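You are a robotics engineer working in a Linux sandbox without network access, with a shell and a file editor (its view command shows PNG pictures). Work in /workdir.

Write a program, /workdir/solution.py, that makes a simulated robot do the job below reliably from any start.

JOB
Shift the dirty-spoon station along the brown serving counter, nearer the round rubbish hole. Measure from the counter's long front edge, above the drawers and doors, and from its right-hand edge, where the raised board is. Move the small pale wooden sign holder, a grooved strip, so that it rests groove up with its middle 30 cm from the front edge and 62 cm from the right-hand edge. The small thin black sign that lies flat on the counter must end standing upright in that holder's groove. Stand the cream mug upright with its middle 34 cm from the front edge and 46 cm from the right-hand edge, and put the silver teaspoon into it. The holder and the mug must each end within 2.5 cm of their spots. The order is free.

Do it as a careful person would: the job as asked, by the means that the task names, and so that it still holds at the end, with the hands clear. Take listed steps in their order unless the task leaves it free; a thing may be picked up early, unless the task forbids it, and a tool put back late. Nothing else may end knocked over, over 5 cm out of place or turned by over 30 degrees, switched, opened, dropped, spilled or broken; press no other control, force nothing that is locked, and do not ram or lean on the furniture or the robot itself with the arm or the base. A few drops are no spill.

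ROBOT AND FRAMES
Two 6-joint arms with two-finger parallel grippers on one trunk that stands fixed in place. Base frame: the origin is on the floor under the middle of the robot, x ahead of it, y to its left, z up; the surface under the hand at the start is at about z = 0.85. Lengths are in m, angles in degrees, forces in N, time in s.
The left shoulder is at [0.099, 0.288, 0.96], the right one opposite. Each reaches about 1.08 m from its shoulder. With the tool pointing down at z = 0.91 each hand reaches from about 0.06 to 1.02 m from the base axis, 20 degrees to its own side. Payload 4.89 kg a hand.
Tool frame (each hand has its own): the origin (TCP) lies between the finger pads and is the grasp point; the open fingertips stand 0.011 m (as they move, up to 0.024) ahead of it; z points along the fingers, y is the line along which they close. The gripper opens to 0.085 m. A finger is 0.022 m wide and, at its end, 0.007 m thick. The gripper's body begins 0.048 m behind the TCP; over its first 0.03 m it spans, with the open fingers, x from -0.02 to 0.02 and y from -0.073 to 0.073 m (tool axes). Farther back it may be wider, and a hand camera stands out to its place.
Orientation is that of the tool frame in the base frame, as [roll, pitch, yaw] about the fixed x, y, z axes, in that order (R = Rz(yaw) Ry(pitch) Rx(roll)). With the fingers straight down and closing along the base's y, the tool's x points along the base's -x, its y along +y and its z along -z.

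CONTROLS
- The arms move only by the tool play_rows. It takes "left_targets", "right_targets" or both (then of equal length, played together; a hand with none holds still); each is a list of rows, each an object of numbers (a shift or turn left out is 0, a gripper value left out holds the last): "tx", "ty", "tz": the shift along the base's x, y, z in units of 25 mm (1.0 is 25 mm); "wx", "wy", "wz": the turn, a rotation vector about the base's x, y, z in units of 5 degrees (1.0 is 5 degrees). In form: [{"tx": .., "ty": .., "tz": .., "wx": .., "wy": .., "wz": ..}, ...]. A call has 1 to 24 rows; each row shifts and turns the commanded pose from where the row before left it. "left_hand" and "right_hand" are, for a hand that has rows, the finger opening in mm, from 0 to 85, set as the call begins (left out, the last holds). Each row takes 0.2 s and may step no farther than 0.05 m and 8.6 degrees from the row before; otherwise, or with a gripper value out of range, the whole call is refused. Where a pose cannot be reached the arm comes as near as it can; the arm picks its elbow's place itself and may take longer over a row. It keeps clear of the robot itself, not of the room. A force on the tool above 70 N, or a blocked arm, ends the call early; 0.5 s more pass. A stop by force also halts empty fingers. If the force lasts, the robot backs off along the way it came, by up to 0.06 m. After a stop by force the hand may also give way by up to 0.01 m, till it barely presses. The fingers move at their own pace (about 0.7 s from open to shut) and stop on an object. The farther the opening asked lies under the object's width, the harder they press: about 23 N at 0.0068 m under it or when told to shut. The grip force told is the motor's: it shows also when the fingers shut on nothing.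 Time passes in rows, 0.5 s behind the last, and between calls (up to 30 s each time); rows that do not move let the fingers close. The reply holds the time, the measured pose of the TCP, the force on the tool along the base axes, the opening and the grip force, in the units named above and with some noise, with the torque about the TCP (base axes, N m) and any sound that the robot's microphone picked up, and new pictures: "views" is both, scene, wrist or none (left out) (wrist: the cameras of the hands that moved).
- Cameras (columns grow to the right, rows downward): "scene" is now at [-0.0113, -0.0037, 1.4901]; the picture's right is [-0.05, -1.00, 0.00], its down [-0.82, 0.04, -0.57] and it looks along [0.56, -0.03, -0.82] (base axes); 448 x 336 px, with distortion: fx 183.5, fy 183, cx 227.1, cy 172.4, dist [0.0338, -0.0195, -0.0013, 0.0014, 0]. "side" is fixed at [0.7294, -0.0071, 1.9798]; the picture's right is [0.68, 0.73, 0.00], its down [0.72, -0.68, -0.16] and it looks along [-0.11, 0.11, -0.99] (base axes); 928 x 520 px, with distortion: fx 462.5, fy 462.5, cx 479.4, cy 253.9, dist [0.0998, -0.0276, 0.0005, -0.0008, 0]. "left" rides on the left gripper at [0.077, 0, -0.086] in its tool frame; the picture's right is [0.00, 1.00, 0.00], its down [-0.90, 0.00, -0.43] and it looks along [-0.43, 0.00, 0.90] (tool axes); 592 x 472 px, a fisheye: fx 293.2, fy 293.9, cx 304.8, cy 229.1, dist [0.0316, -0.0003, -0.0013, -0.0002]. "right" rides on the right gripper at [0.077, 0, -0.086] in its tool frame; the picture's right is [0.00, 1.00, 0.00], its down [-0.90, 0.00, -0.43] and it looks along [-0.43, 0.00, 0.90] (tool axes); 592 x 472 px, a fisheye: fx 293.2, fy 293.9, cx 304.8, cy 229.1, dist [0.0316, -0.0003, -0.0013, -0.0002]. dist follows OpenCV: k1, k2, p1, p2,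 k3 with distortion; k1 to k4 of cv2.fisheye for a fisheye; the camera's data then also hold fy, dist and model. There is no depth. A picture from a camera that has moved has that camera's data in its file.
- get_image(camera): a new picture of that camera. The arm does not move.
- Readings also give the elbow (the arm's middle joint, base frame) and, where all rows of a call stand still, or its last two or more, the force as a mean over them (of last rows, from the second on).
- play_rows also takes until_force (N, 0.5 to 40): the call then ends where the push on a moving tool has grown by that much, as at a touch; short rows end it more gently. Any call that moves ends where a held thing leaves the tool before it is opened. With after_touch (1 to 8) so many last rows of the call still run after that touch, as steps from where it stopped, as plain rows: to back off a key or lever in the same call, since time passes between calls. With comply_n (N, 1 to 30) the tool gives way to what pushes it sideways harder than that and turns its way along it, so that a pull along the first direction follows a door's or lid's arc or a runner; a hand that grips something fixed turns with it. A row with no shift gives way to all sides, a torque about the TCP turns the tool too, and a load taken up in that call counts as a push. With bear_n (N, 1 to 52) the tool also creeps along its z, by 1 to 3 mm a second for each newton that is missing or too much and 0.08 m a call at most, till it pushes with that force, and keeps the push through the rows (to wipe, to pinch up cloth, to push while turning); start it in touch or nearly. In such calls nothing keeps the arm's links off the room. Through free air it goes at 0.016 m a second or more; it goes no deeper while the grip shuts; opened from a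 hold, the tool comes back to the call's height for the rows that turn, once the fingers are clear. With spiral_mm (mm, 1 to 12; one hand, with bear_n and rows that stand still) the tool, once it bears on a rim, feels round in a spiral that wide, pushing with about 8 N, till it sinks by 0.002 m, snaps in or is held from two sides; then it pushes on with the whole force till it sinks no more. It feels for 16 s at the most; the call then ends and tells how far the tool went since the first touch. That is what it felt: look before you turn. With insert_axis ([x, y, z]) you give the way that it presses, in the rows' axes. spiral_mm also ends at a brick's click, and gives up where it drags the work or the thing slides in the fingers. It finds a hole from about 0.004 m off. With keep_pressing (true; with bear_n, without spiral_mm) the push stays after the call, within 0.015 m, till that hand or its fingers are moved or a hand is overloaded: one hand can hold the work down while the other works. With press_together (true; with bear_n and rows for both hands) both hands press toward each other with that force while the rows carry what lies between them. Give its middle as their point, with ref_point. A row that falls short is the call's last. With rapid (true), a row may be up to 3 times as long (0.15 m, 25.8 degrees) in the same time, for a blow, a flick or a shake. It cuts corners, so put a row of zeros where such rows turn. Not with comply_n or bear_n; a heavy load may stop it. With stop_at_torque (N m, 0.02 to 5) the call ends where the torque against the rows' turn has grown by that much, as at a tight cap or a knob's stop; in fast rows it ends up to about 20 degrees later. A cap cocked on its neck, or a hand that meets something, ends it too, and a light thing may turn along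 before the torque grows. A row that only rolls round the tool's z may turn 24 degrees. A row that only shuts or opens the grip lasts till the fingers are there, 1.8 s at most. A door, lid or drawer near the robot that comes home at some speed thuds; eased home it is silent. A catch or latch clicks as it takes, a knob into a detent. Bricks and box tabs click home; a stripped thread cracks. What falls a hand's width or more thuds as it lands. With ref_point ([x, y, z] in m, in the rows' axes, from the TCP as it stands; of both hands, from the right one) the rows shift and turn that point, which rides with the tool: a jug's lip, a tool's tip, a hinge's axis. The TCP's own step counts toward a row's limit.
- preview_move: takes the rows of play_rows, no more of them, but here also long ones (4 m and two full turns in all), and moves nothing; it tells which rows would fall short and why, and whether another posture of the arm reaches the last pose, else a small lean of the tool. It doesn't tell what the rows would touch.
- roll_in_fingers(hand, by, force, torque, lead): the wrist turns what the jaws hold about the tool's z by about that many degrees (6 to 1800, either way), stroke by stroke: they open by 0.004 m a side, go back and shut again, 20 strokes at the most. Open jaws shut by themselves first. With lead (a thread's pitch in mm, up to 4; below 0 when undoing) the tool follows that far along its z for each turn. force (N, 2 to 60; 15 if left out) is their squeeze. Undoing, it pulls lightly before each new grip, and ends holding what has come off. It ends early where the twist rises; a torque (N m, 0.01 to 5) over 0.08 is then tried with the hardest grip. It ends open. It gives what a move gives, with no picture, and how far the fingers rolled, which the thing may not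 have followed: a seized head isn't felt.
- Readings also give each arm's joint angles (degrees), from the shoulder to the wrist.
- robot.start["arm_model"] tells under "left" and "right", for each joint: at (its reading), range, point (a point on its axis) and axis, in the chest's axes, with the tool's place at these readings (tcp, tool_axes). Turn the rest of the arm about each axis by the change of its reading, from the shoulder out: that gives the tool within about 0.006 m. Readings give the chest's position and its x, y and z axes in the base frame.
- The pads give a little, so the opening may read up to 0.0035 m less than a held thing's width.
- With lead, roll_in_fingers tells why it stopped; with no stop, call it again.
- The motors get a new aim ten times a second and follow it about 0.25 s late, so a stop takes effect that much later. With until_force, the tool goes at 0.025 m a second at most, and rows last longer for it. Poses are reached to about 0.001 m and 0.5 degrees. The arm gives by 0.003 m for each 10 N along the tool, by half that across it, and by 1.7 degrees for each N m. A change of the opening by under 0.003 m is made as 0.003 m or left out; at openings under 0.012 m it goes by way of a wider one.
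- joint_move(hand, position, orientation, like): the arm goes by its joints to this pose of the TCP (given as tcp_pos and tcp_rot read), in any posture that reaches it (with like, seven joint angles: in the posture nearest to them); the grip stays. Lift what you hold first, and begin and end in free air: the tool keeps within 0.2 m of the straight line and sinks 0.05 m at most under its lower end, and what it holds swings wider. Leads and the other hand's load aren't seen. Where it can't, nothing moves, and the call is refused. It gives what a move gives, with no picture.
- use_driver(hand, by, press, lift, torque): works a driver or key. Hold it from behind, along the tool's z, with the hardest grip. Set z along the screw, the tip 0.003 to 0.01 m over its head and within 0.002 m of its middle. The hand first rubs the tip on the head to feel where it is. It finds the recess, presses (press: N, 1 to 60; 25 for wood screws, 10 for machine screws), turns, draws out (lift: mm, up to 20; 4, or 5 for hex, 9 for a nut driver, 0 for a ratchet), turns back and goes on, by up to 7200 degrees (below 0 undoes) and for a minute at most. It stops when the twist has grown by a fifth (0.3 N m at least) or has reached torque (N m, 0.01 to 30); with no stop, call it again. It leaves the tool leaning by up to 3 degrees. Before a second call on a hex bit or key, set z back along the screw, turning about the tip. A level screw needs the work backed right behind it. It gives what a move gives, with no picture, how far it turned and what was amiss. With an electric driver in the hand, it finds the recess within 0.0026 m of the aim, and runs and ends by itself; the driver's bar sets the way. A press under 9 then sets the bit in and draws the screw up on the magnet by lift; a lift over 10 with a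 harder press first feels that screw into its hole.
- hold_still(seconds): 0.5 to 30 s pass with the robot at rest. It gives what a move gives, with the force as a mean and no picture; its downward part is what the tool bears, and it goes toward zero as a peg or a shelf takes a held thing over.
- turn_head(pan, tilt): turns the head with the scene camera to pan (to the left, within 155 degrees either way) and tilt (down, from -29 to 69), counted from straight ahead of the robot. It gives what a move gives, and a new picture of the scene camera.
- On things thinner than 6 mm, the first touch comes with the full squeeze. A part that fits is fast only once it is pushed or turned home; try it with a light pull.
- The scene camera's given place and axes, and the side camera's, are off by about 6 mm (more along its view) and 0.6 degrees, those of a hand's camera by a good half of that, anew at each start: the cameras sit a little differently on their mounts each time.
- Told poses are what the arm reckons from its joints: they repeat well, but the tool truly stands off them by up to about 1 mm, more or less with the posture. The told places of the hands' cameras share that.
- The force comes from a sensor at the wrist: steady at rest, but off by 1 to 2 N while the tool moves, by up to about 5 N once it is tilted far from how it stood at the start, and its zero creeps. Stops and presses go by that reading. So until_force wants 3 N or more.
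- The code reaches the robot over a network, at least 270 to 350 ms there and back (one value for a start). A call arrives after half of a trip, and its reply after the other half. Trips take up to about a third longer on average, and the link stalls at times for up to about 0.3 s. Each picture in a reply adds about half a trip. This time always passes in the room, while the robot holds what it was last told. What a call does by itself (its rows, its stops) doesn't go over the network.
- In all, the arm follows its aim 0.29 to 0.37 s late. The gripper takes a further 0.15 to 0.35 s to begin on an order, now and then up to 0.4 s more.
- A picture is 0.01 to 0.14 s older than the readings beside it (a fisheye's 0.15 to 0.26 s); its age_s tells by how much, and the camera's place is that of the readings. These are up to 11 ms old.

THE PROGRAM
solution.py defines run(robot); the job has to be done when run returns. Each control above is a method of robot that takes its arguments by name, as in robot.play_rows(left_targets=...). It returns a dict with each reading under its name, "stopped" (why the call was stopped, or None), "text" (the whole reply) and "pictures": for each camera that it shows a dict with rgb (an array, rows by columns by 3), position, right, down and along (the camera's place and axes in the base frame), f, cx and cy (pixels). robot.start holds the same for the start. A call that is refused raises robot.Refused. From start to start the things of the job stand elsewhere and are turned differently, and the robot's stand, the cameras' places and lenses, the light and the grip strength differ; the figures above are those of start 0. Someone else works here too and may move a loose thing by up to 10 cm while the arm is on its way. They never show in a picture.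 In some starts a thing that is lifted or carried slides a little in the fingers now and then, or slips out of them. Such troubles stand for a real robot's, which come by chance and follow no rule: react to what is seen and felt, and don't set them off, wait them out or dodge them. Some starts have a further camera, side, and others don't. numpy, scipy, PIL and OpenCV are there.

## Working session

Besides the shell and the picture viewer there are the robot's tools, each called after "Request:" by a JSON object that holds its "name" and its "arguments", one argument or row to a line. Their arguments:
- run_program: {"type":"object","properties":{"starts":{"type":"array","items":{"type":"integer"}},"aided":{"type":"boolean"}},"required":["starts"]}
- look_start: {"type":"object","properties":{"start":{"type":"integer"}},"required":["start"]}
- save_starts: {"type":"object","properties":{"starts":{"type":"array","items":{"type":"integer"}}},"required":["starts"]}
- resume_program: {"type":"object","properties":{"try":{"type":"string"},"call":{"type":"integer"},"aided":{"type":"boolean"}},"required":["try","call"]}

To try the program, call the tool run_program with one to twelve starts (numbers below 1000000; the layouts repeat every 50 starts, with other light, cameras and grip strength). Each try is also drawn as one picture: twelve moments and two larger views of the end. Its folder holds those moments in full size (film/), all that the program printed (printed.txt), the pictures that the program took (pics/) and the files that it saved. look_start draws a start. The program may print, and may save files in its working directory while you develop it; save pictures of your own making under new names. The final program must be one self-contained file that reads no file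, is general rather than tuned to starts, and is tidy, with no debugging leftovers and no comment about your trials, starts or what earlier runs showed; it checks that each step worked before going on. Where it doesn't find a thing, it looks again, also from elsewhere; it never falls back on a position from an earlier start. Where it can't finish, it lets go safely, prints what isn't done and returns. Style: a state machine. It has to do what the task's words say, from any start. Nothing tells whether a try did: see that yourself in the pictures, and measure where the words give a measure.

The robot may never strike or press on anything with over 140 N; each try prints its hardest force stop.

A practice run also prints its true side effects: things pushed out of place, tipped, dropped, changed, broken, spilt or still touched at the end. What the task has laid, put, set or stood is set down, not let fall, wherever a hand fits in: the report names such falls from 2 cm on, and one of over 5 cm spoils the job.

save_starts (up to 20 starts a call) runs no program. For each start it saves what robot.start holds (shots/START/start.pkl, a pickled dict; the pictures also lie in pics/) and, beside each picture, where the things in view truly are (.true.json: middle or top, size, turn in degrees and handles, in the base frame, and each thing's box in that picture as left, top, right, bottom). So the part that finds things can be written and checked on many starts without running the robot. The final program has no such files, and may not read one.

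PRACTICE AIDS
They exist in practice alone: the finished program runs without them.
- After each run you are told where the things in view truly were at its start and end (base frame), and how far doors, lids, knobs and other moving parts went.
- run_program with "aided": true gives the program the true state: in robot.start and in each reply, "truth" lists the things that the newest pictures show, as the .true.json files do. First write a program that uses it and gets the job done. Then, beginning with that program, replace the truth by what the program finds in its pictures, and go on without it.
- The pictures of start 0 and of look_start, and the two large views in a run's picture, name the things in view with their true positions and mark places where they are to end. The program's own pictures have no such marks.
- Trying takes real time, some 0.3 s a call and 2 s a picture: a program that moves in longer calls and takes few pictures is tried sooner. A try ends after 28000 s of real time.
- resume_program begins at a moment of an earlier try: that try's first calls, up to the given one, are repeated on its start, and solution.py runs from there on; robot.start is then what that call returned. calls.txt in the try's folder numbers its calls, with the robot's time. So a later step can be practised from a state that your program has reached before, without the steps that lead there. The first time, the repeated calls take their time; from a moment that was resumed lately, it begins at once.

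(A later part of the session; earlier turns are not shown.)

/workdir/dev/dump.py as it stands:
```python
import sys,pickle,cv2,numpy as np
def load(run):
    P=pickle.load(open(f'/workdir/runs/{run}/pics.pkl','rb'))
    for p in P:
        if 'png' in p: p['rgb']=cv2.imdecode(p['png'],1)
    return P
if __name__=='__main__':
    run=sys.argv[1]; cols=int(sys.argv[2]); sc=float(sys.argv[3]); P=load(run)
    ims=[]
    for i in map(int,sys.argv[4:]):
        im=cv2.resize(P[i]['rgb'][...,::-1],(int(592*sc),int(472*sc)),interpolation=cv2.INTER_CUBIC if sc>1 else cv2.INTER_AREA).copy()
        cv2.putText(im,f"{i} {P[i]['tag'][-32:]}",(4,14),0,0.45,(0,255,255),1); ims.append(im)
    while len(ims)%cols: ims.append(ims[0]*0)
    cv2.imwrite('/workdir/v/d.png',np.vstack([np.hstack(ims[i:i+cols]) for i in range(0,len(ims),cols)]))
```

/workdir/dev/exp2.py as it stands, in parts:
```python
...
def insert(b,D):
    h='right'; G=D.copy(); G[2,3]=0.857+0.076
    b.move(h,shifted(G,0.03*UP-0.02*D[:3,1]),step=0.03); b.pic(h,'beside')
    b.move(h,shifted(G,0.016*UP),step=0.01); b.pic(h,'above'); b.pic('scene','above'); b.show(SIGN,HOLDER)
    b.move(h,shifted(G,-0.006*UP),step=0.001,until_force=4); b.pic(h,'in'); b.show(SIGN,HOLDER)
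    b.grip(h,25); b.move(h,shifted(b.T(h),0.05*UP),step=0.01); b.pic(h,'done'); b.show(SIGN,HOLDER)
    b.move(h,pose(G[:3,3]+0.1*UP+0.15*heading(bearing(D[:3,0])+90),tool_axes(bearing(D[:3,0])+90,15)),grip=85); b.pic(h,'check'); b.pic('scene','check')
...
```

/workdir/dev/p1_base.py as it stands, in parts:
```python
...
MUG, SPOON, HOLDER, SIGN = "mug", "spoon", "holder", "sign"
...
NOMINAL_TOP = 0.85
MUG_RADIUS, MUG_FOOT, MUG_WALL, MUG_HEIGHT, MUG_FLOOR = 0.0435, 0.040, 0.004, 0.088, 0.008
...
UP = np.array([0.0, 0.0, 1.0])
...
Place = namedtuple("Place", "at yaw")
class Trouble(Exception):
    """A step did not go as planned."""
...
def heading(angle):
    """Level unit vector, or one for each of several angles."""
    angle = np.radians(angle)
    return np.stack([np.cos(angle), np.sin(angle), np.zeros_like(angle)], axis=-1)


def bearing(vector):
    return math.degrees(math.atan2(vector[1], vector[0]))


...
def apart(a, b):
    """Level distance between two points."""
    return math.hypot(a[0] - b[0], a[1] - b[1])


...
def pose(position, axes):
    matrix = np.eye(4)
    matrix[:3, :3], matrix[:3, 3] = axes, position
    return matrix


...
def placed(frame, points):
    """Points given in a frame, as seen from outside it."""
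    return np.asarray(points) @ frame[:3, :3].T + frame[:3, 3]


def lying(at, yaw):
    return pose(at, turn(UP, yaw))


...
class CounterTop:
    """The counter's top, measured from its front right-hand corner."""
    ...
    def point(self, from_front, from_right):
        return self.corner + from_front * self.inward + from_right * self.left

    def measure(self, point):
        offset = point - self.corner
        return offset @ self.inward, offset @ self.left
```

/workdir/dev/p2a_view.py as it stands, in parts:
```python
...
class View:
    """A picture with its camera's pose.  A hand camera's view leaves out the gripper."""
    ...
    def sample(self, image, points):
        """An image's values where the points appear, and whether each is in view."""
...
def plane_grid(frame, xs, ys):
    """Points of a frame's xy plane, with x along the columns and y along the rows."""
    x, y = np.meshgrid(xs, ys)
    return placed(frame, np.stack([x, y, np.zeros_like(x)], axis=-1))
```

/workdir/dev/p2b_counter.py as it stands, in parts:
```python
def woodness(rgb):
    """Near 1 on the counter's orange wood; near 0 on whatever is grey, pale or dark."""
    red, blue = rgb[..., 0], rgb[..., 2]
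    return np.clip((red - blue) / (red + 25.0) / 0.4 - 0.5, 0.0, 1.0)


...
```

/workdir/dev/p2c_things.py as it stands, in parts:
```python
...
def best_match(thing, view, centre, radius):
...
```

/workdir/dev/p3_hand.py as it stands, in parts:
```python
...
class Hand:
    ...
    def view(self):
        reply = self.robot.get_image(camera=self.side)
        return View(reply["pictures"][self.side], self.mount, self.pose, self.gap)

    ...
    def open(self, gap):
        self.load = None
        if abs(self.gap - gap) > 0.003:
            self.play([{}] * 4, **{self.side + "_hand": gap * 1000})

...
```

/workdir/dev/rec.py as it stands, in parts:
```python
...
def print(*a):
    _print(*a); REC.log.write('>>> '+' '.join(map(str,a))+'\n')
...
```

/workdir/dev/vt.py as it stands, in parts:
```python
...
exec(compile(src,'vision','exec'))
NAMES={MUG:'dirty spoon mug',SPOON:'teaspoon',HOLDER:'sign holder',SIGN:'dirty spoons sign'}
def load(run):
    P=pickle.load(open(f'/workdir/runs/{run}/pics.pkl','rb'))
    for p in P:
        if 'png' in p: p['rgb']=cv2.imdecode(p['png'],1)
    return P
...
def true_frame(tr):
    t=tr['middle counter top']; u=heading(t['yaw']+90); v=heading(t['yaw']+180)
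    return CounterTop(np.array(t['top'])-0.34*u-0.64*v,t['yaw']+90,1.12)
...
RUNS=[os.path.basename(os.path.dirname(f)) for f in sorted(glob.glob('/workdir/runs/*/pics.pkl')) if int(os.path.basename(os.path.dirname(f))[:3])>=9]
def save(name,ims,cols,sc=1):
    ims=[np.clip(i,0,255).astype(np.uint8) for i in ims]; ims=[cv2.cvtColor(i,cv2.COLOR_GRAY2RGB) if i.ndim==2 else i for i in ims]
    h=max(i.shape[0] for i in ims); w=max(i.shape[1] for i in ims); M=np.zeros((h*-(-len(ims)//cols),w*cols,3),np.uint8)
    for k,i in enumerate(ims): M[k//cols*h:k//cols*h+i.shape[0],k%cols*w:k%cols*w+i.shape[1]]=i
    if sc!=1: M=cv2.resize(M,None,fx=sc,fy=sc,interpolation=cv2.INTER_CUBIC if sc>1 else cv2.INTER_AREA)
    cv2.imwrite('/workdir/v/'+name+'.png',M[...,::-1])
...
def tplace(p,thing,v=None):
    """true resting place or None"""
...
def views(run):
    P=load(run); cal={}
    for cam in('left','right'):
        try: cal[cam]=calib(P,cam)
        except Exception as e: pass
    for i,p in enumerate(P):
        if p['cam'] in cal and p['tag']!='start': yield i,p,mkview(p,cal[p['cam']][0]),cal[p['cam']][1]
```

View /workdir/v/d.png

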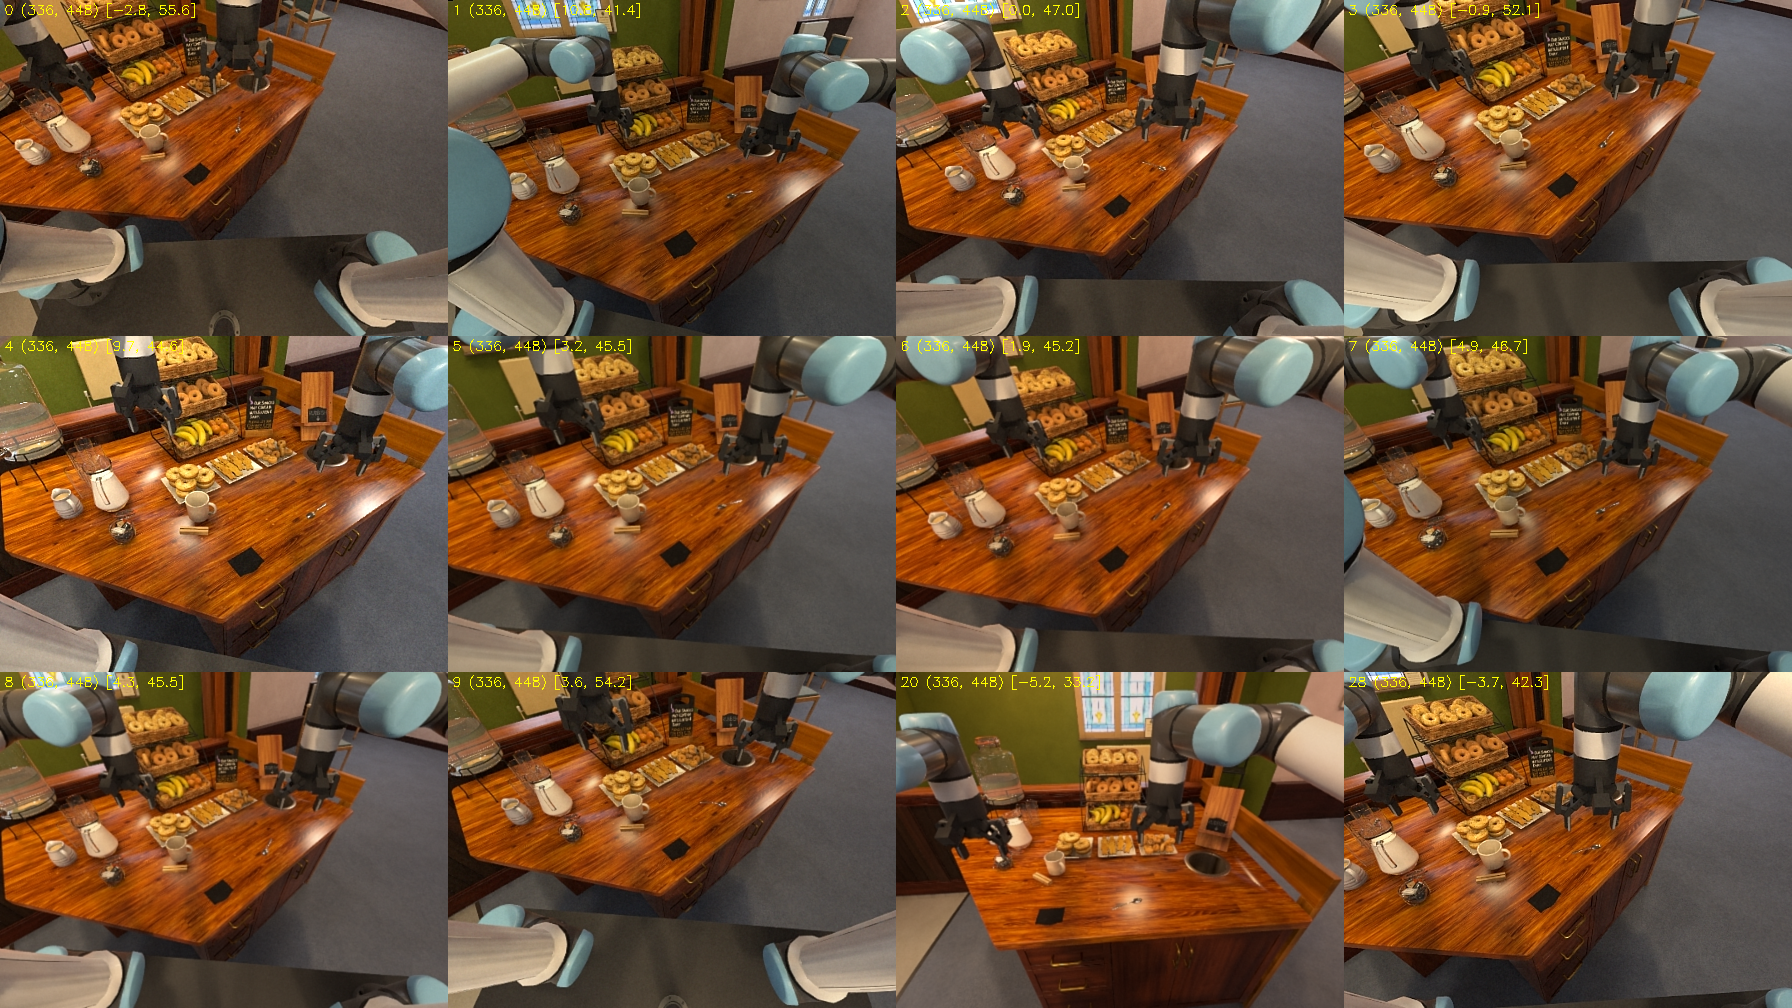

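```bash
cd /workdir/dev; cat > t8.py <<'E'
from vt import *
def start(k):
    s=pickle.load(open(f'/workdir/shots/{k}/start.pkl','rb'))
    tr={t['name']:t for t in json.load(open(f'/workdir/shots/{k}/pics/000_scene.true.json'))} if isinstance(json.load(open(f'/workdir/shots/{k}/pics/000_scene.true.json')),list) else None
    return s,tr
if __name__=='__main__':
    print(open('/workdir/shots/0/pics/000_scene.true.json').read()[:500])
    ims=[]
    for k in [0,1,4,7,20,28]:
        s,tr=start(k)
        v=View(s['pictures']['scene'])
        g=plane_grid(lying(np.array([0,0,.85]),0),np.arange(0,1.5,.004),np.arange(0.9,-0.9,-.004))
        rgb,ok=v.sample(v.rgb,g); ims.append(rgb*ok[...,None]); ims.append(np.clip(rgb[...,0]-rgb[...,2],0,255)*1.5*ok)
    save('d',ims,4)
E
python3 t8.py
```

```text
{"time_s": 0.0, "things": [{"name": "sign holder", "centre": [0.512, 0.292, 0.859], "size": [0.101, 0.024, 0.018], "yaw": -82.0, "tilt": 0, "foot_top_z": [0.85, 0.868], "box": [141, 152, 166, 163]}, {"name": "middle counter top", "top": [0.813, 0.035, 0.85], "size": [0.48, 0.15], "yaw": -45.0}, {"name": "dirty spoons sign", "centre": [0.418, 0.093, 0.851], "size": [0.098, 0.003, 0.078], "yaw": -45.0, "tilt": 90, "foot_top_z": [0.85, 0.853], "box": [182, 163, 211, 186]}, {"name": "dirty spoons ho
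```

View /workdir/v/d.png

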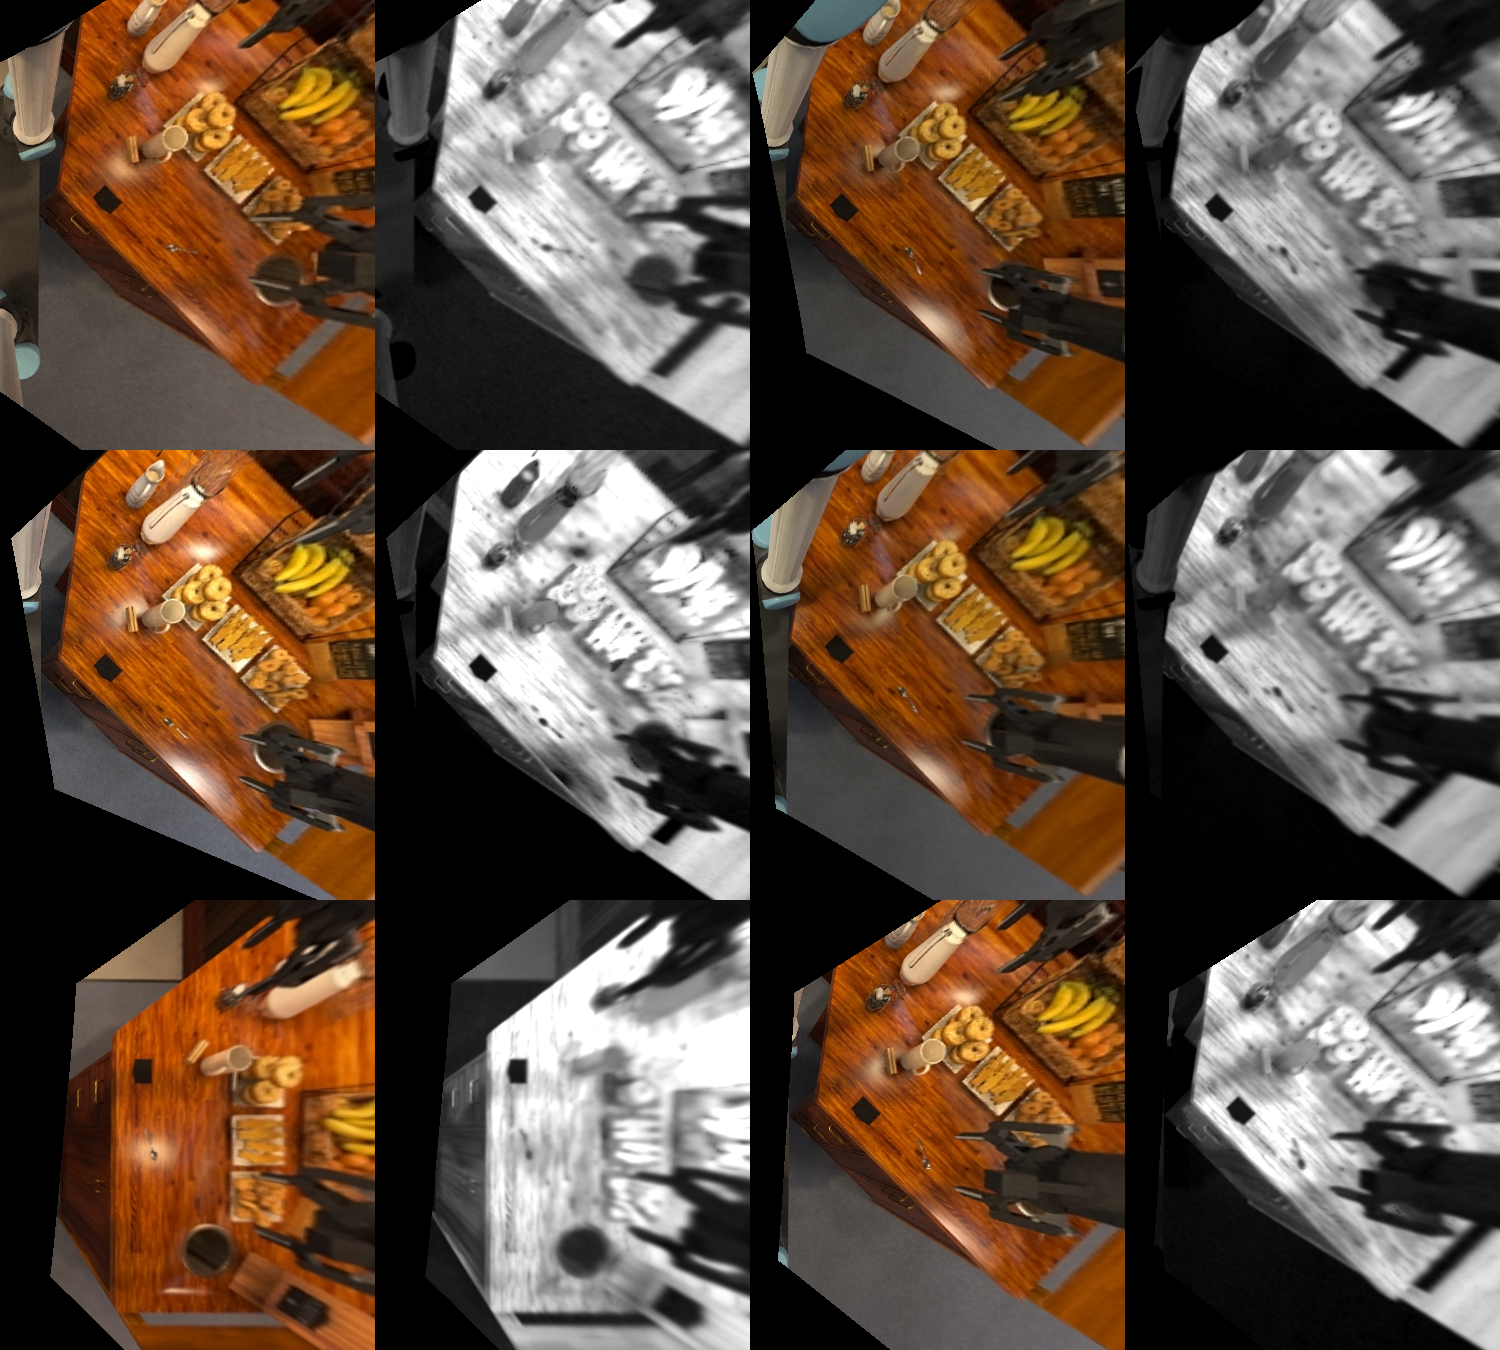

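```bash
cd /workdir/dev; cat >> p2b_counter.py <<'E'
def rough_counter(view):
    """The counter as the head camera shows it, or None: its front edge is the longest border of bright wood."""
    cue = np.log(np.maximum(view.rgb[..., 0] - view.rgb[..., 2], 0.0) + 25.0)
    depths, sides = np.arange(0.0, 1.0, 0.005), np.arange(-1.3, 1.3, 0.01)
    best, counter = 0.0, None
    for yaw in np.arange(-100.0, 100.0, 1.0):
        frame = lying(NOMINAL_TOP * UP, yaw)
        image, visible = view.sample(cue, plane_grid(frame, depths, sides))
        rise = (image[:, 6:] - image[:, :-6]) * (visible[:, 6:] & visible[:, :-6])
        total = np.cumsum(np.tanh(2.0 * (rise - 0.25)), axis=0)
        runs = total - np.minimum.accumulate(total, axis=0)
        last, column = np.unravel_index(np.argmax(runs), runs.shape)
        if runs[last, column] > best:
            best, first = runs[last, column], np.argmin(total[:last + 1, column])
            counter = CounterTop(placed(frame, [depths[column + 3], sides[first], 0.0]), yaw, sides[last] - sides[first])
    return counter if counter is not None and counter.length > 0.9 else None
E
cat > t9.py <<'E'
from vt import *
for k in range(30):
    s=pickle.load(open(f'/workdir/shots/{k}/start.pkl','rb'))
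    tr={t['name']:t for t in json.load(open(f'/workdir/shots/{k}/pics/000_scene.true.json'))['things']}
    T=true_frame(tr); t0=time.time(); c=rough_counter(View(s['pictures']['scene']))
    if c is None: print(k,None); continue
    print(k,round(T.yaw,1),'dyaw',round(c.yaw-T.yaw,1),'corner',np.round(T.measure(c.corner),3),'left',np.round(T.measure(c.point(0,c.length)),3),round(time.time()-t0,2),'base',np.round(T.measure(np.zeros(3)),2))
E
python3 t9.py
```

```text
0 45.0 dyaw 0.0 corner [ 0.   -0.01] left [0.   1.15] 0.85 base [-0.26  1.19]
1 45.0 dyaw 0.0 corner [-0.005  0.03 ] left [-0.005  1.16 ] 0.84 base [-0.21  1.19]
2 45.0 dyaw -1.0 corner [-0.021  0.016] left [-0.002  1.146] 0.86 base [-0.21  1.24]
3 45.0 dyaw 0.0 corner [-0.   -0.05] left [-0.    1.13] 0.89 base [-0.21  1.24]
4 45.0 dyaw -1.0 corner [-0.011  0.036] left [0.008 1.146] 0.88 base [-0.21  1.24]
5 45.0 dyaw -1.0 corner [-0.026  0.026] left [-0.007  1.146] 0.85 base [-0.21  1.24]
6 45.0 dyaw 0.0 corner [-0.015 -0.03 ] left [-0.015  1.14 ] 0.85 base [-0.21  1.19]
7 45.0 dyaw -1.0 corner [-0.014  0.006] left [0.006 1.146] 0.81 base [-0.21  1.14]
8 45.0 dyaw 0.0 corner [-0.005  0.03 ] left [-0.005  1.15 ] 0.84 base [-0.21  1.19]
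9 45.0 dyaw 0.0 corner [-0.   -0.02] left [-0.    1.14] 0.86 base [-0.21  1.24]
10 45.0 dyaw 0.0 corner [0.005 0.   ] left [0.005 1.15 ] 0.86 base [-0.21  1.19]
11 45.0 dyaw -1.0 corner [-0.017 -0.004] left [0.003 1.146] 0.88 base [-0.21  1.24]
12 45.0 dyaw -1.0 corner [-0.021 -0.013] left [-1.000e-03  1.136e+00] 0.88 base [-0.21  1.19]
13 45.0 dyaw -1.0 corner [-0.03   0.036] left [-0.01   1.156] 0.86 base [-0.26  1.19]
14 45.0 dyaw -1.0 corner [-0.026  0.026] left [-0.007  1.146] 0.9 base [-0.21  1.24]
15 45.0 dyaw -1.0 corner [-0.014 -0.004] left [0.006 1.146] 0.85 base [-0.21  1.14]
16 45.0 dyaw -1.0 corner [-0.015  0.047] left [0.004 1.146] 0.89 base [-0.21  1.19]
17 45.0 dyaw 0.0 corner [-0.004 -0.02 ] left [-0.004  1.13 ] 0.86 base [-0.21  1.14]
18 45.0 dyaw -1.0 corner [-0.022 -0.014] left [-0.002  1.146] 0.9 base [-0.21  1.24]
19 45.0 dyaw 0.0 corner [ 0.006 -0.06 ] left [0.006 1.13 ] 0.88 base [-0.21  1.14]
20 0.0 dyaw 0.0 corner [-0.01 -0.02] left [-0.01  1.12] 0.89 base [-0.46  0.74]
21 45.0 dyaw -1.0 corner [-0.031 -0.024] left [-0.01   1.136] 0.86 base [-0.26  1.14]
22 45.0 dyaw -1.0 corner [-0.021 -0.003] left [-1.000e-03  1.136e+00] 0.9 base [-0.21  1.19]
23 45.0 dyaw -1.0 corner [-0.011  0.016] left [0.009 1.156] 0.88 base [-0.21  1.19]
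24 45.0 dyaw -1.0 corner [-0.01  -0.014] left [0.011 1.146] 0.88 base [-0.21  1.14]
25 45.0 dyaw -1.0 corner [-0.016 -0.003] left [0.004 1.136] 0.87 base [-0.21  1.19]
26 45.0 dyaw 0.0 corner [-0.  0.] left [-0.    1.15] 0.95 base [-0.21  1.19]
27 45.0 dyaw 0.0 corner [-0.005  0.01 ] left [-0.005  1.15 ] 0.86 base [-0.21  1.24]
28 45.0 dyaw 0.0 corner [-0.01 -0.03] left [-0.01  1.13] 0.87 base [-0.26  1.24]
29 45.0 dyaw 0.0 corner [-0.015 -0.02 ] left [-0.015  1.14 ] 0.79 base [-0.21  1.24]
```

```bash
cd /workdir/dev; cat >> p2b_counter.py <<'E'


def border(view, frame, xs, ys):
    """For each y of a frame's xy plane, the point at which the wood most clearly begins along x."""
    grid = plane_grid(frame, xs, ys)
    rgb, visible = view.sample(cv2.GaussianBlur(view.rgb, (0, 0), 0.7), grid)
    wood, glow = woodness(rgb), rgb[..., 0] - rgb[..., 2]
    points = []
    for row in range(len(ys)):
        rise = np.convolve(wood[row], np.r_[np.ones(12), 0.0, -np.ones(12)] / 12, "valid")
        column = np.argmax(rise) + 12
        if rise.max() > 0.6 and visible[row, column - 12:column + 13].all():
            slope = np.gradient(glow[row])[column - 6:column + 7]
            weight = np.maximum(slope - 0.5 * slope.max(), 0.0) + 1e-9
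            points.append(weight @ grid[row, column - 6:column + 7] / weight.sum())
    return np.reshape(points, (-1, 3))


def measure_counter(views, rough):
    """The counter's front and right-hand edges, from hand camera views that go along it to the right."""
    across = np.arange(-0.08, 0.08, 0.001)
    front = np.vstack([border(view, lying(rough.point(0.0, rough.measure(view.position)[1]), rough.yaw),
                              across, np.arange(-0.2, 0.2, 0.004)) for view in views])
    depths, sides = rough.measure(front)
    if len(front) < 80:
        raise Trouble("too little of the counter's front edge is seen")
    line = [0.0, np.median(depths)]
    for scale in (0.01, 0.003, 0.001):
        line = least_squares(lambda x: np.polyval(x, sides) - depths, line, loss="cauchy", f_scale=scale).x
    on_line = sides[np.abs(np.polyval(line, sides) - depths) < 0.002]
    if len(on_line) < 80 or np.ptp(on_line) < 0.5:
        raise Trouble("the counter's front edge is not seen as a straight line")
    counter = CounterTop(rough.point(line[1], 0.0), rough.yaw - math.degrees(math.atan(line[0])), rough.length)

    right = counter.measure(border(views[-1], lying(counter.point(0.2, 0.0), counter.yaw + 90.0),
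                                   np.arange(-0.13, 0.13, 0.001), np.arange(-0.1, 0.1, 0.003)))[1]
    agreeing = np.abs(right - right[:, None]) < 0.002
    if len(right) == 0 or agreeing.sum(axis=1).max() < 20:
        raise Trouble("the counter's right-hand edge is not seen")
    end = np.mean(right[agreeing[np.argmax(agreeing.sum(axis=1))]])
    return CounterTop(counter.point(0.0, end), counter.yaw, rough.length - end)
E
cat > t10.py <<'E'
from vt import *
rng=np.random.default_rng(0)
for run in RUNS:
    V=[(p,v,top) for i,p,v,top in views(run) if p['tag']=='survey.look_at']
    T=true_frame(V[0][0]['truth']); top=V[0][2]
    print(run,[np.round([*T.measure(v.position),v.position[2]-.85],3).tolist() for p,v,_ in V])
    for k in range(3):
        r=CounterTop([*T.point(rng.uniform(-.03,.01),rng.uniform(-.06,.06))[:2],top],T.yaw+rng.uniform(-1.5,1),1.14)
        try:
            t0=time.time(); c=measure_counter([v for _,v,_ in V],r)
            print('   dyaw %.2f'%(c.yaw-T.yaw),'corner',np.round(1000*np.array(T.measure(c.corner)),1),'at1.0',round(1000*T.measure(c.point(0,1.0))[0],1),round(time.time()-t0,2))
        except Trouble as e: print('   ',e)
E
python3 t10.py
```

```text
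009_start2 [[0.043, 0.897, 0.331], [0.043, 0.598, 0.331], [0.016, 0.298, 0.331]]
   dyaw -0.06 corner [ 1.2 -2.5] at1.0 2.2 0.02
   dyaw -0.06 corner [ 1.2 -2.5] at1.0 2.2 0.02
   dyaw -0.06 corner [ 1.2 -2.5] at1.0 2.2 0.02
010_start0 [[0.043, 0.899, 0.328], [0.044, 0.6, 0.328], [0.013, 0.297, 0.328]]
   dyaw 0.04 corner [ 2.4 -2. ] at1.0 1.8 0.02
   dyaw 0.04 corner [ 2.4 -2. ] at1.0 1.7 0.02
   dyaw 0.04 corner [ 2.4 -2.1] at1.0 1.8 0.02
010_start20 [[0.039, 0.899, 0.325], [0.039, 0.6, 0.327], [0.038, 0.27, 0.327]]
   dyaw 0.00 corner [ 3.  -0.8] at1.0 2.9 0.02
   dyaw 0.00 corner [ 3.  -0.8] at1.0 2.9 0.02
   dyaw 0.00 corner [ 3.  -0.8] at1.0 2.9 0.02
010_start28 [[0.041, 0.897, 0.335], [0.041, 0.598, 0.334], [-0.008, 0.319, 0.335]]
   dyaw -0.07 corner [ 0.3 -1.1] at1.0 1.4 0.02
   dyaw -0.07 corner [ 0.2 -1.1] at1.0 1.5 0.02
   dyaw -0.07 corner [ 0.2 -1.1] at1.0 1.4 0.02
010_start53 [[0.044, 0.897, 0.327], [0.043, 0.598, 0.326], [0.016, 0.298, 0.327]]
   dyaw 0.12 corner [ 3.6 -0.9] at1.0 1.5 0.02
   dyaw 0.12 corner [ 3.6 -0.9] at1.0 1.5 0.02
   dyaw 0.12 corner [ 3.6 -0.9] at1.0 1.5 0.02
010_start55 [[0.044, 0.899, 0.327], [0.044, 0.598, 0.328], [0.017, 0.298, 0.328]]
   dyaw -0.04 corner [ 2.2 -1.7] at1.0 2.8 0.02
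   dyaw -0.03 corner [ 2.2 -1.7] at1.0 2.8 0.02
   dyaw -0.03 corner [ 2.2 -1.7] at1.0 2.8 0.02
010_start61 [[0.039, 0.905, 0.33], [0.041, 0.605, 0.33], [0.013, 0.305, 0.329]]
   dyaw 0.01 corner [ 2.6 -2.1] at1.0 2.4 0.02
   dyaw 0.01 corner [ 2.6 -2.1] at1.0 2.4 0.02
   dyaw 0.01 corner [ 2.6 -2.1] at1.0 2.4 0.02
011_start55 [[0.045, 0.899, 0.329], [0.046, 0.598, 0.329], [0.017, 0.298, 0.329]]
   dyaw -0.01 corner [ 2.3 -2. ] at1.0 2.6 0.02
   dyaw -0.01 corner [ 2.4 -2. ] at1.0 2.5 0.02
   dyaw -0.01 corner [ 2.4 -2. ] at1.0 2.5 0.02
011_start61 [[0.039, 0.905, 0.329], [0.04, 0.605, 0.329], [0.013, 0.305, 0.33]]
   dyaw 0.01 corner [ 2.7 -1.8] at1.0 2.5 0.02
   dyaw 0.01 corner [ 2.7 -1.8] at1.0 2.5 0.02
   dyaw 0.01 corner [ 2.7 -1.8] at1.0 2.5 0.02
```

```bash
cd /workdir/dev; python3 - <<'E'
from vt import *
P=load('010_start53')
for i,p in enumerate(P): print(i,p['tag'],p['cam'],end=' | ')
E
python3 - <<'E'
import sys; sys.path.insert(0,'/workdir/dev')
from vt import *
P=load('010_start53')
idx=[i for i,p in enumerate(P) if 'confirm' in p['tag'] or 'check_spoon' in p['tag'] or 'check_sign' in p['tag'] or p['tag']=='put_spoon']
print(idx); os.system('python3 /workdir/dev/dump.py 010_start53 5 0.65 '+' '.join(map(str,idx)))
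E
```

```text
0 start scene | 1 start right | 2 start left | 3 start side | 4 survey.use.measure_camera right | 5 survey.use.measure_camera right | 6 survey.use.measure_camera right | 7 survey.use.measure_camera right | 8 survey.look_at right | 9 survey.look_at right | 10 survey.look_at right | 11 check_mug.locate.look_at right | 12 move_mug.carry.approach.confirm right | 13 move_mug.carry.confirm right | 14 check_mug.locate.look_at right | 15 check_spoon.look_at right | 16 check_spoon.look_at right | 17 take_spoon.locate.look_at right | 18 take_spoon.approach.confirm right | 19 take_spoon.confirm right | 20 put_spoon right | 21 put_spoon.confirm right | 22 check_mug.locate.look_at right | 23 check_spoon.look_at right | 24 check_holder.locate.look_at right | 25 move_holder.carry.approach.confirm right | 26 move_holder.carry.confirm right | 27 check_holder.locate.look_at right | 28 check_sign.look_at right | 29 slide_sign.locate.look_at right | 30 slide_sign right | 31 slide_sign.drag.confirm right | 32 slide_sign right | 33 slide_sign.drag.confirm right | 34 slide_sign right | 35 slide_sign.drag.confirm right | 36 slide_sign right | 37 take_sign.confirm right | 38 stand_sign.sight_groove right | 39 stand_sign.sight_groove right | 40 check_mug.locate.look_at right | 41 check_spoon.look_at right | 42 check_holder.locate.look_at right | 43 check_sign.look_at right | [12, 13, 15, 16, 18, 19, 20, 21, 23, 25, 26, 28, 31, 33, 35, 37, 41, 43]
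```

View /workdir/v/d.png

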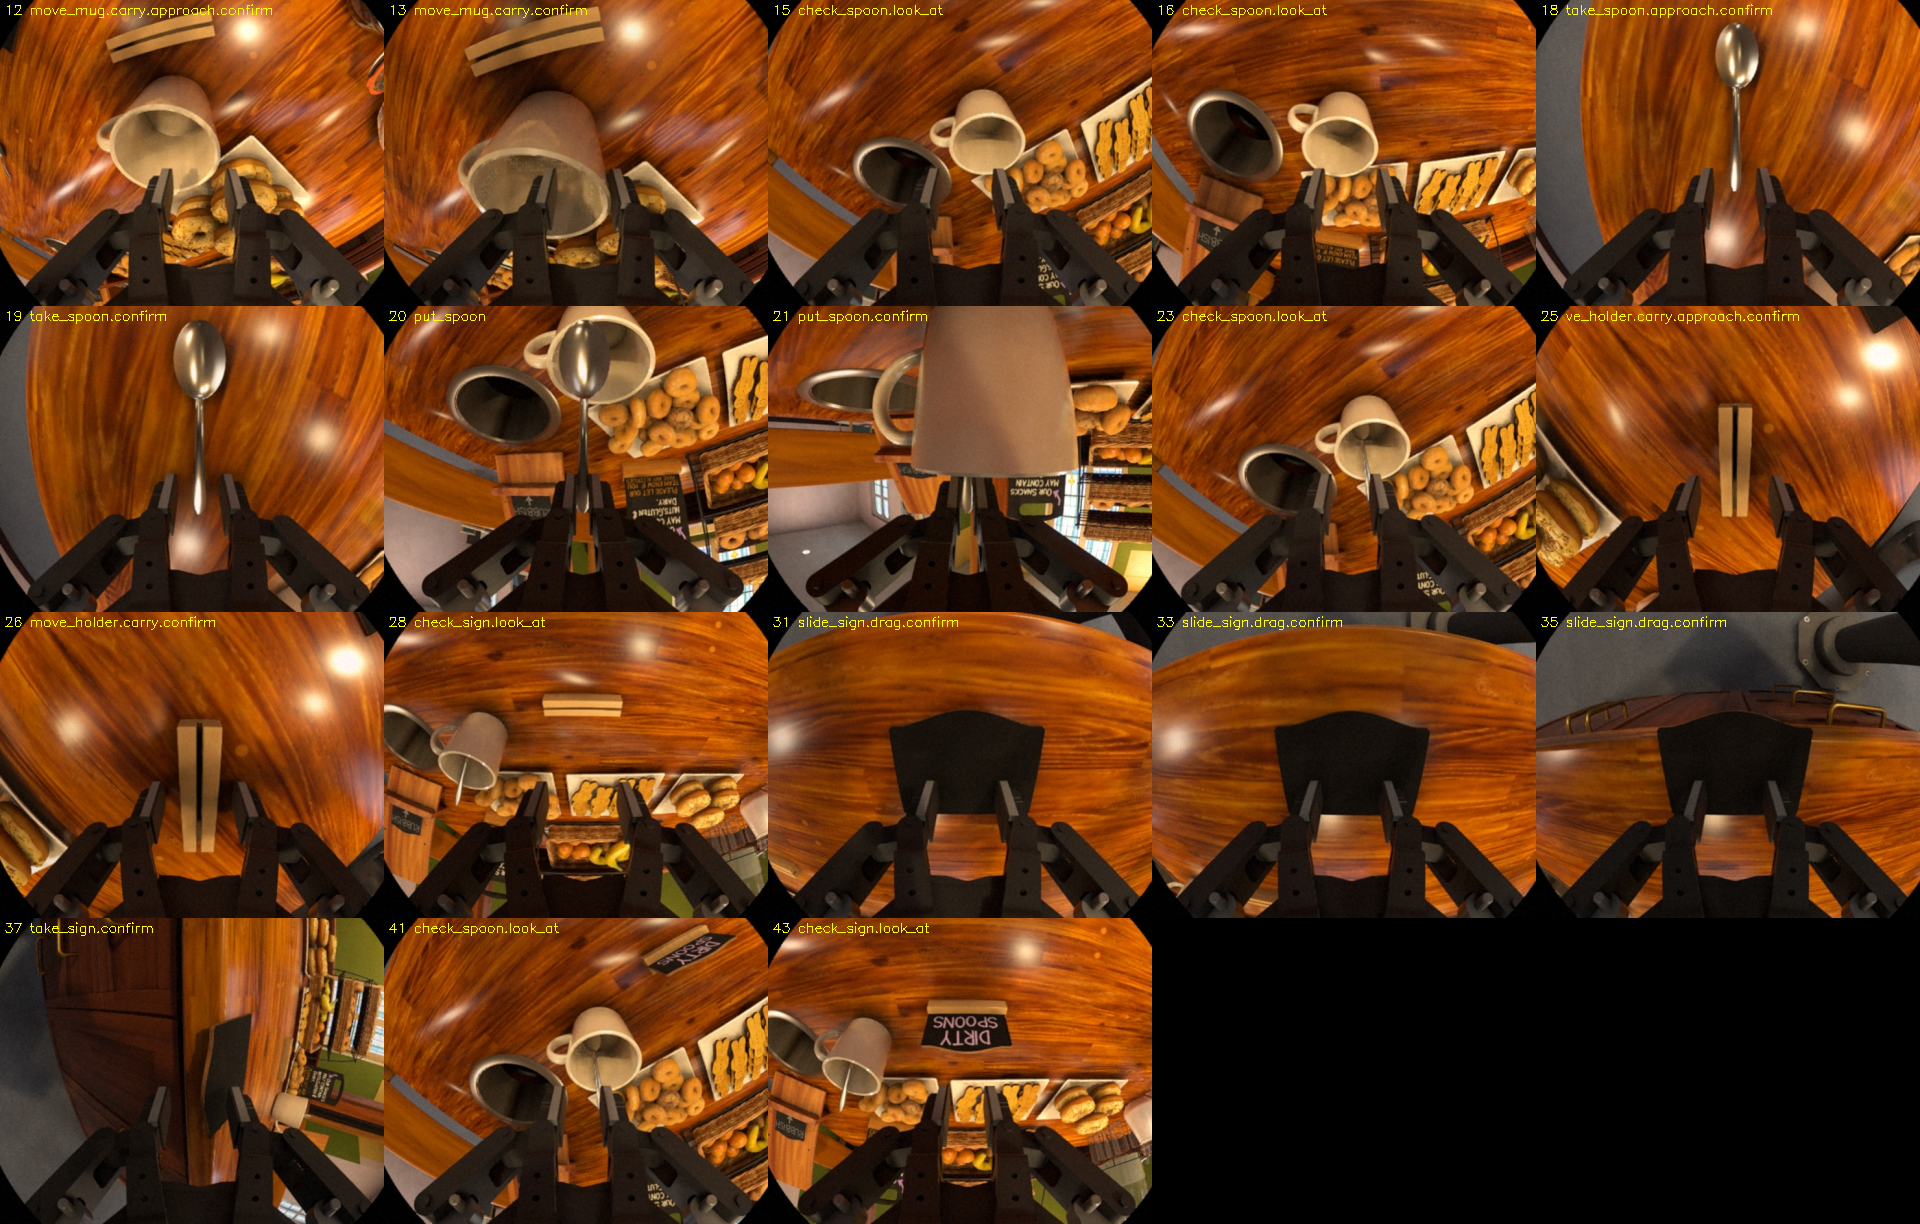

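```bash
cd /workdir/dev; cat > t11.py <<'E'
from vt import *
from collections import defaultdict
R=defaultdict(list)
for run in RUNS:
    for i,p,v,top in views(run):
        tag=p['tag']
        if 'confirm' not in tag: continue
        thing={'move_mug':MUG,'put_spoon':MUG,'take_spoon':SPOON,'move_holder':HOLDER,'slide_sign':SIGN,'take_sign':SIGN}[tag.split('.')[0]]
        pl=tplace(p,thing,v)
        if pl is None: continue
        pl=Place(np.array([*pl.at[:2],top]),pl.yaw)
        if tag.startswith('put_spoon'):
            fr=pose(pl.at,np.column_stack([heading(bearing(v.position-pl.at)+90),UP,heading(bearing(v.position-pl.at))]))
            rgb,ok=v.sample(v.rgb,plane_grid(fr,np.linspace(-.035,.035,15),np.linspace(0.01,0.07,13)))
            o,ok2=v.sample(v.rgb,plane_grid(fr,np.array([-.08,-.07,-.06,.06,.07,.08]),np.linspace(0.0,0.04,13)))
            f=lambda c:(c[...,0]-c[...,2])/(c[...,0]+25)
            print(run,i,'wall',np.percentile(f(rgb[ok]),[5,50,95]).round(2),ok.mean().round(2),'beside',np.percentile(f(o[ok2]),[5,50,95]).round(2), (v.position-pl.at).round(3)); continue
        s,q=best_match(thing,v,pl.at,0.01)
        far=[best_match(thing,v,pl.at+0.045*heading(a),0.01)[0] for a in range(0,360,90)]
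        R[tag].append((round(float(s),2),round(1000*apart(q.at,pl.at),1),round(float(max(far)),2)))
for k,x in R.items(): print(k,x)
E
python3 t11.py
```

```text
009_start2 25 wall [0.41 0.43 0.47] 1.0 beside [0.31 0.54 0.83] [-0.103 -0.03   0.083]
010_start0 21 wall [0.41 0.45 0.48] 1.0 beside [0.3  0.55 0.82] [-0.099 -0.036  0.082]
010_start20 31 wall [0.36 0.42 0.47] 1.0 beside [0.38 0.71 0.84] [-0.11  -0.012  0.075]
010_start28 24 wall [0.43 0.46 0.49] 1.0 beside [0.34 0.56 0.84] [-0.106 -0.033  0.083]
010_start53 21 wall [0.44 0.48 0.5 ] 1.0 beside [0.36 0.57 0.86] [-0.099 -0.029  0.082]
010_start61 24 wall [0.4  0.43 0.47] 1.0 beside [0.36 0.56 0.88] [-0.101 -0.022  0.079]
011_start55 35 wall [0.43 0.45 0.49] 1.0 beside [0.32 0.55 0.87] [-0.098 -0.028  0.082]
011_start61 25 wall [0.4  0.43 0.47] 1.0 beside [0.36 0.56 0.87] [-0.103 -0.021  0.078]
move_mug.carry.approach.confirm [(0.76, 0.4, 0.15), (0.78, 0.8, 0.12), (0.79, 1.2, 0.16), (0.74, 0.5, 0.13), (0.79, 1.0, 0.19), (0.79, 1.3, 0.18), (0.13, 13.1, 0.17), (0.77, 1.2, 0.15), (0.76, 0.8, 0.18), (0.79, 0.8, 0.17), (0.74, 1.6, 0.14), (0.77, 0.7, 0.19), (0.13, 7.5, 0.68), (0.78, 1.0, 0.16), (0.77, 0.7, 0.19)]
move_mug.carry.confirm [(0.37, 0.1, 0.23), (0.4, 1.1, 0.11), (0.34, 1.8, 0.24), (0.4, 0.4, 0.24), (0.43, 1.1, 0.2), (0.39, 0.9, 0.22), (0.44, 0.4, 0.24), (0.37, 1.0, 0.25), (0.5, 0.6, 0.24), (0.34, 1.3, 0.27), (0.39, 0.5, 0.29)]
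take_spoon.approach.confirm [(0.77, 1.3, 0.16), (0.79, 1.8, 0.42), (0.8, 0.8, 0.42), (0.71, 1.8, 0.33), (0.79, 0.6, 0.24), (0.86, 1.7, 0.42), (0.73, 1.0, 0.22), (0.85, 1.0, 0.28), (0.81, 0.8, 0.17), (0.73, 0.8, 0.22)]
take_spoon.confirm [(0.77, 1.0, 0.17), (0.78, 0.8, 0.45), (0.8, 0.5, 0.47), (0.71, 1.8, 0.39), (0.78, 0.5, 0.28), (0.88, 0.5, 0.37), (0.72, 0.4, 0.22), (0.87, 0.5, 0.35), (0.81, 0.9, 0.17), (0.71, 0.9, 0.21)]
move_holder.carry.approach.confirm [(0.87, 4.0, 0.68), (0.87, 1.0, 0.75), (0.89, 3.6, 0.36), (0.85, 4.2, 0.63), (0.88, 0.2, 0.72), (0.91, 0.9, 0.74), (0.91, 0.4, 0.75), (0.86, 4.2, 0.74), (0.91, 0.6, 0.75)]
move_holder.carry.confirm [(0.87, 4.9, 0.55), (0.88, 4.4, 0.53), (0.83, 4.3, 0.34), (0.84, 5.0, 0.51), (0.87, 4.8, 0.54), (0.9, 5.2, 0.58), (0.91, 5.2, 0.58), (0.9, 5.1, 0.59), (0.91, 5.2, 0.6)]
slide_sign.drag.confirm [(0.82, 0.5, 0.12), (0.83, 0.7, 0.14), (0.83, 0.6, 0.11), (0.86, 1.0, 0.19), (0.84, 0.5, 0.18), (0.8, 0.9, 0.19), (0.69, 2.2, 0.15), (0.85, 0.2, 0.12), (0.82, 1.5, 0.13), (0.82, 0.3, 0.22), (0.85, 0.1, 0.23), (0.85, 0.5, 0.23), (0.82, 0.2, 0.23), (0.81, 0.6, 0.23), (0.82, 0.3, 0.21), (0.8, 0.8, 0.21), (0.82, 0.9, 0.23), (0.81, 0.9, 0.23), (0.83, 0.7, 0.23), (0.81, 0.8, 0.23), (0.81, 0.8, 0.23), (0.81, 0.8, 0.23), (0.81, 0.7, 0.23), (0.81, 0.6, 0.23), (0.82, 1.1, 0.23), (0.81, 0.4, 0.23), (0.81, 0.5, 0.23), (0.82, 0.4, 0.23), (0.81, 0.5, 0.23), (0.82, 0.2, 0.23), (0.82, 1.0, 0.2), (0.82, 0.8, 0.23), (0.82, 1.0, 0.23), (0.81, 0.8, 0.23), (0.82, 0.7, 0.23), (0.81, 0.6, 0.23), (0.82, 0.5, 0.23), (0.81, 0.9, 0.23), (0.82, 0.8, 0.23), (0.82, 1.0, 0.19), (0.8, 0.7, 0.23), (0.82, 1.3, 0.09), (0.86, 0.6, 0.14), (0.82, 0.9, 0.11), (0.8, 0.8, 0.12), (0.81, 0.7, 0.12), (0.82, 0.9, 0.11), (0.83, 0.4, 0.14), (0.85, 0.3, 0.15), (0.84, 0.4, 0.14), (0.85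, 1.0, 0.12), (0.86, 1.2, 0.13), (0.86, 0.9, 0.13), (0.84, 0.3, 0.13), (0.87, 0.3, 0.13), (0.89, 0.2, 0.16), (0.88, 0.8, 0.16), (0.87, 0.3, 0.14), (0.88, 0.1, 0.16), (0.88, 0.3, 0.15), (0.88, 0.2, 0.15), (0.87, 0.6, 0.14), (0.87, 0.7, 0.14), (0.87, 0.4, 0.15), (0.87, 0.3, 0.15), (0.88, 0.5, 0.15), (0.88, 0.3, 0.16), (0.87, 0.3, 0.15), (0.87, 0.4, 0.15), (0.87, 0.3, 0.14), (0.87, 0.6, 0.15), (0.87, 0.4, 0.16), (0.87, 0.6, 0.16), (0.87, 0.5, 0.15), (0.87, 0.7, 0.15), (0.87, 0.7, 0.15), (0.87, 0.7, 0.14), (0.87, 0.6, 0.16), (0.87, 0.6, 0.13), (0.87, 0.7, 0.15), (0.87, 0.6, 0.14), (0.87, 0.5, 0.15), (0.87, 0.6, 0.14), (0.87, 0.6, 0.14), (0.87, 0.5, 0.14), (0.87, 0.6, 0.15), (0.87, 0.7, 0.15), (0.87, 0.4, 0.14), (0.87, 0.7, 0.14), (0.87, 0.6, 0.14), (0.87, 0.5, 0.14), (0.87, 0.4, 0.14), (0.87, 0.6, 0.14), (0.87, 0.3, 0.14), (0.87, 0.3, 0.14), (0.87, 0.5, 0.14), (0.87, 0.4, 0.15), (0.87, 0.4, 0.14), (0.87, 0.3, 0.14), (0.86, 0.3, 0.14), (0.87, 0.6, 0.15), (0.87, 0.6, 0.13), (0.87, 0.5, 0.15), (0.87, 0.3, 0.13), (0.86, 0.5, 0.13), (0.87, 0.6, 0.14), (0.87, 0.5, 0.14), (0.87, 0.3, 0.14), (0.87, 0.2, 0.14)]
take_sign.confirm [(0.45, 1.4, 0.16), (0.44, 1.7, 0.18), (0.53, 2.5, 0.17), (0.49, 1.7, 0.19), (0.47, 1.6, 0.18), (0.52, 0.8, 0.15), (0.53, 2.9, 0.19), (0.52, 1.1, 0.17), (0.58, 1.3, 0.12)]
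slide_sign.slide.approach.confirm [(0.84, 0.7, 0.11), (0.85, 0.2, 0.11)]
slide_sign.slide.confirm [(0.53, 0.3, 0.1), (0.54, 0.4, 0.1)]
```

```bash
cd /workdir/dev; cat > t12.py <<'E'
from vt import *
ims=[]
for run in RUNS:
    n=0
    for i,p,v,top in views(run):
        if 'check_spoon' not in p['tag'] and 'check_mug' not in p['tag']: continue
        pl=tplace(p,MUG,v)
        if pl is None: continue
        sp=p['truth']['teaspoon']; inside=apart(sp['centre'],pl.at)<0.045
        if not inside:
            n+=1
            if n not in(1,4): continue
        elif run.startswith('011'): continue
        g=np.arange(-.08,.08,.0008)
        rgb,ok=v.sample(v.rgb,plane_grid(lying(pl.at+MUG_HEIGHT*UP,0),g,g[::-1]))
        rgb=np.ascontiguousarray(rgb*(0.5+0.5*ok[...,None])).astype(np.uint8); cv2.putText(rgb,f"{run[4:]} {i} {p['tag'][6:11]}",(2,10),0,0.35,(255,255,0),1); ims.append(rgb)
        if inside: print(run,i,np.round(np.array(sp['centre'])-pl.at,3),sp['tilt'],sp['yaw'],sp.get('foot_top_z'))
save('d',ims,9)
E
python3 t12.py | awk 'NR%4==0'
```

```text
009_start2 55 [ 0.023 -0.001  0.061] 60 -157.0 [0.851, 0.971]
010_start0 44 [ 0.023 -0.     0.061] 60 -151.0 [0.851, 0.971]
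010_start20 121 [ 0.02  -0.004  0.06 ] 57 -166.0 [0.851, 0.968]
010_start28 52 [ 0.024 -0.003  0.062] 62 -159.0 [0.851, 0.973]
010_start53 41 [ 0.024 -0.002  0.062] 62 -157.0 [0.851, 0.973]
```

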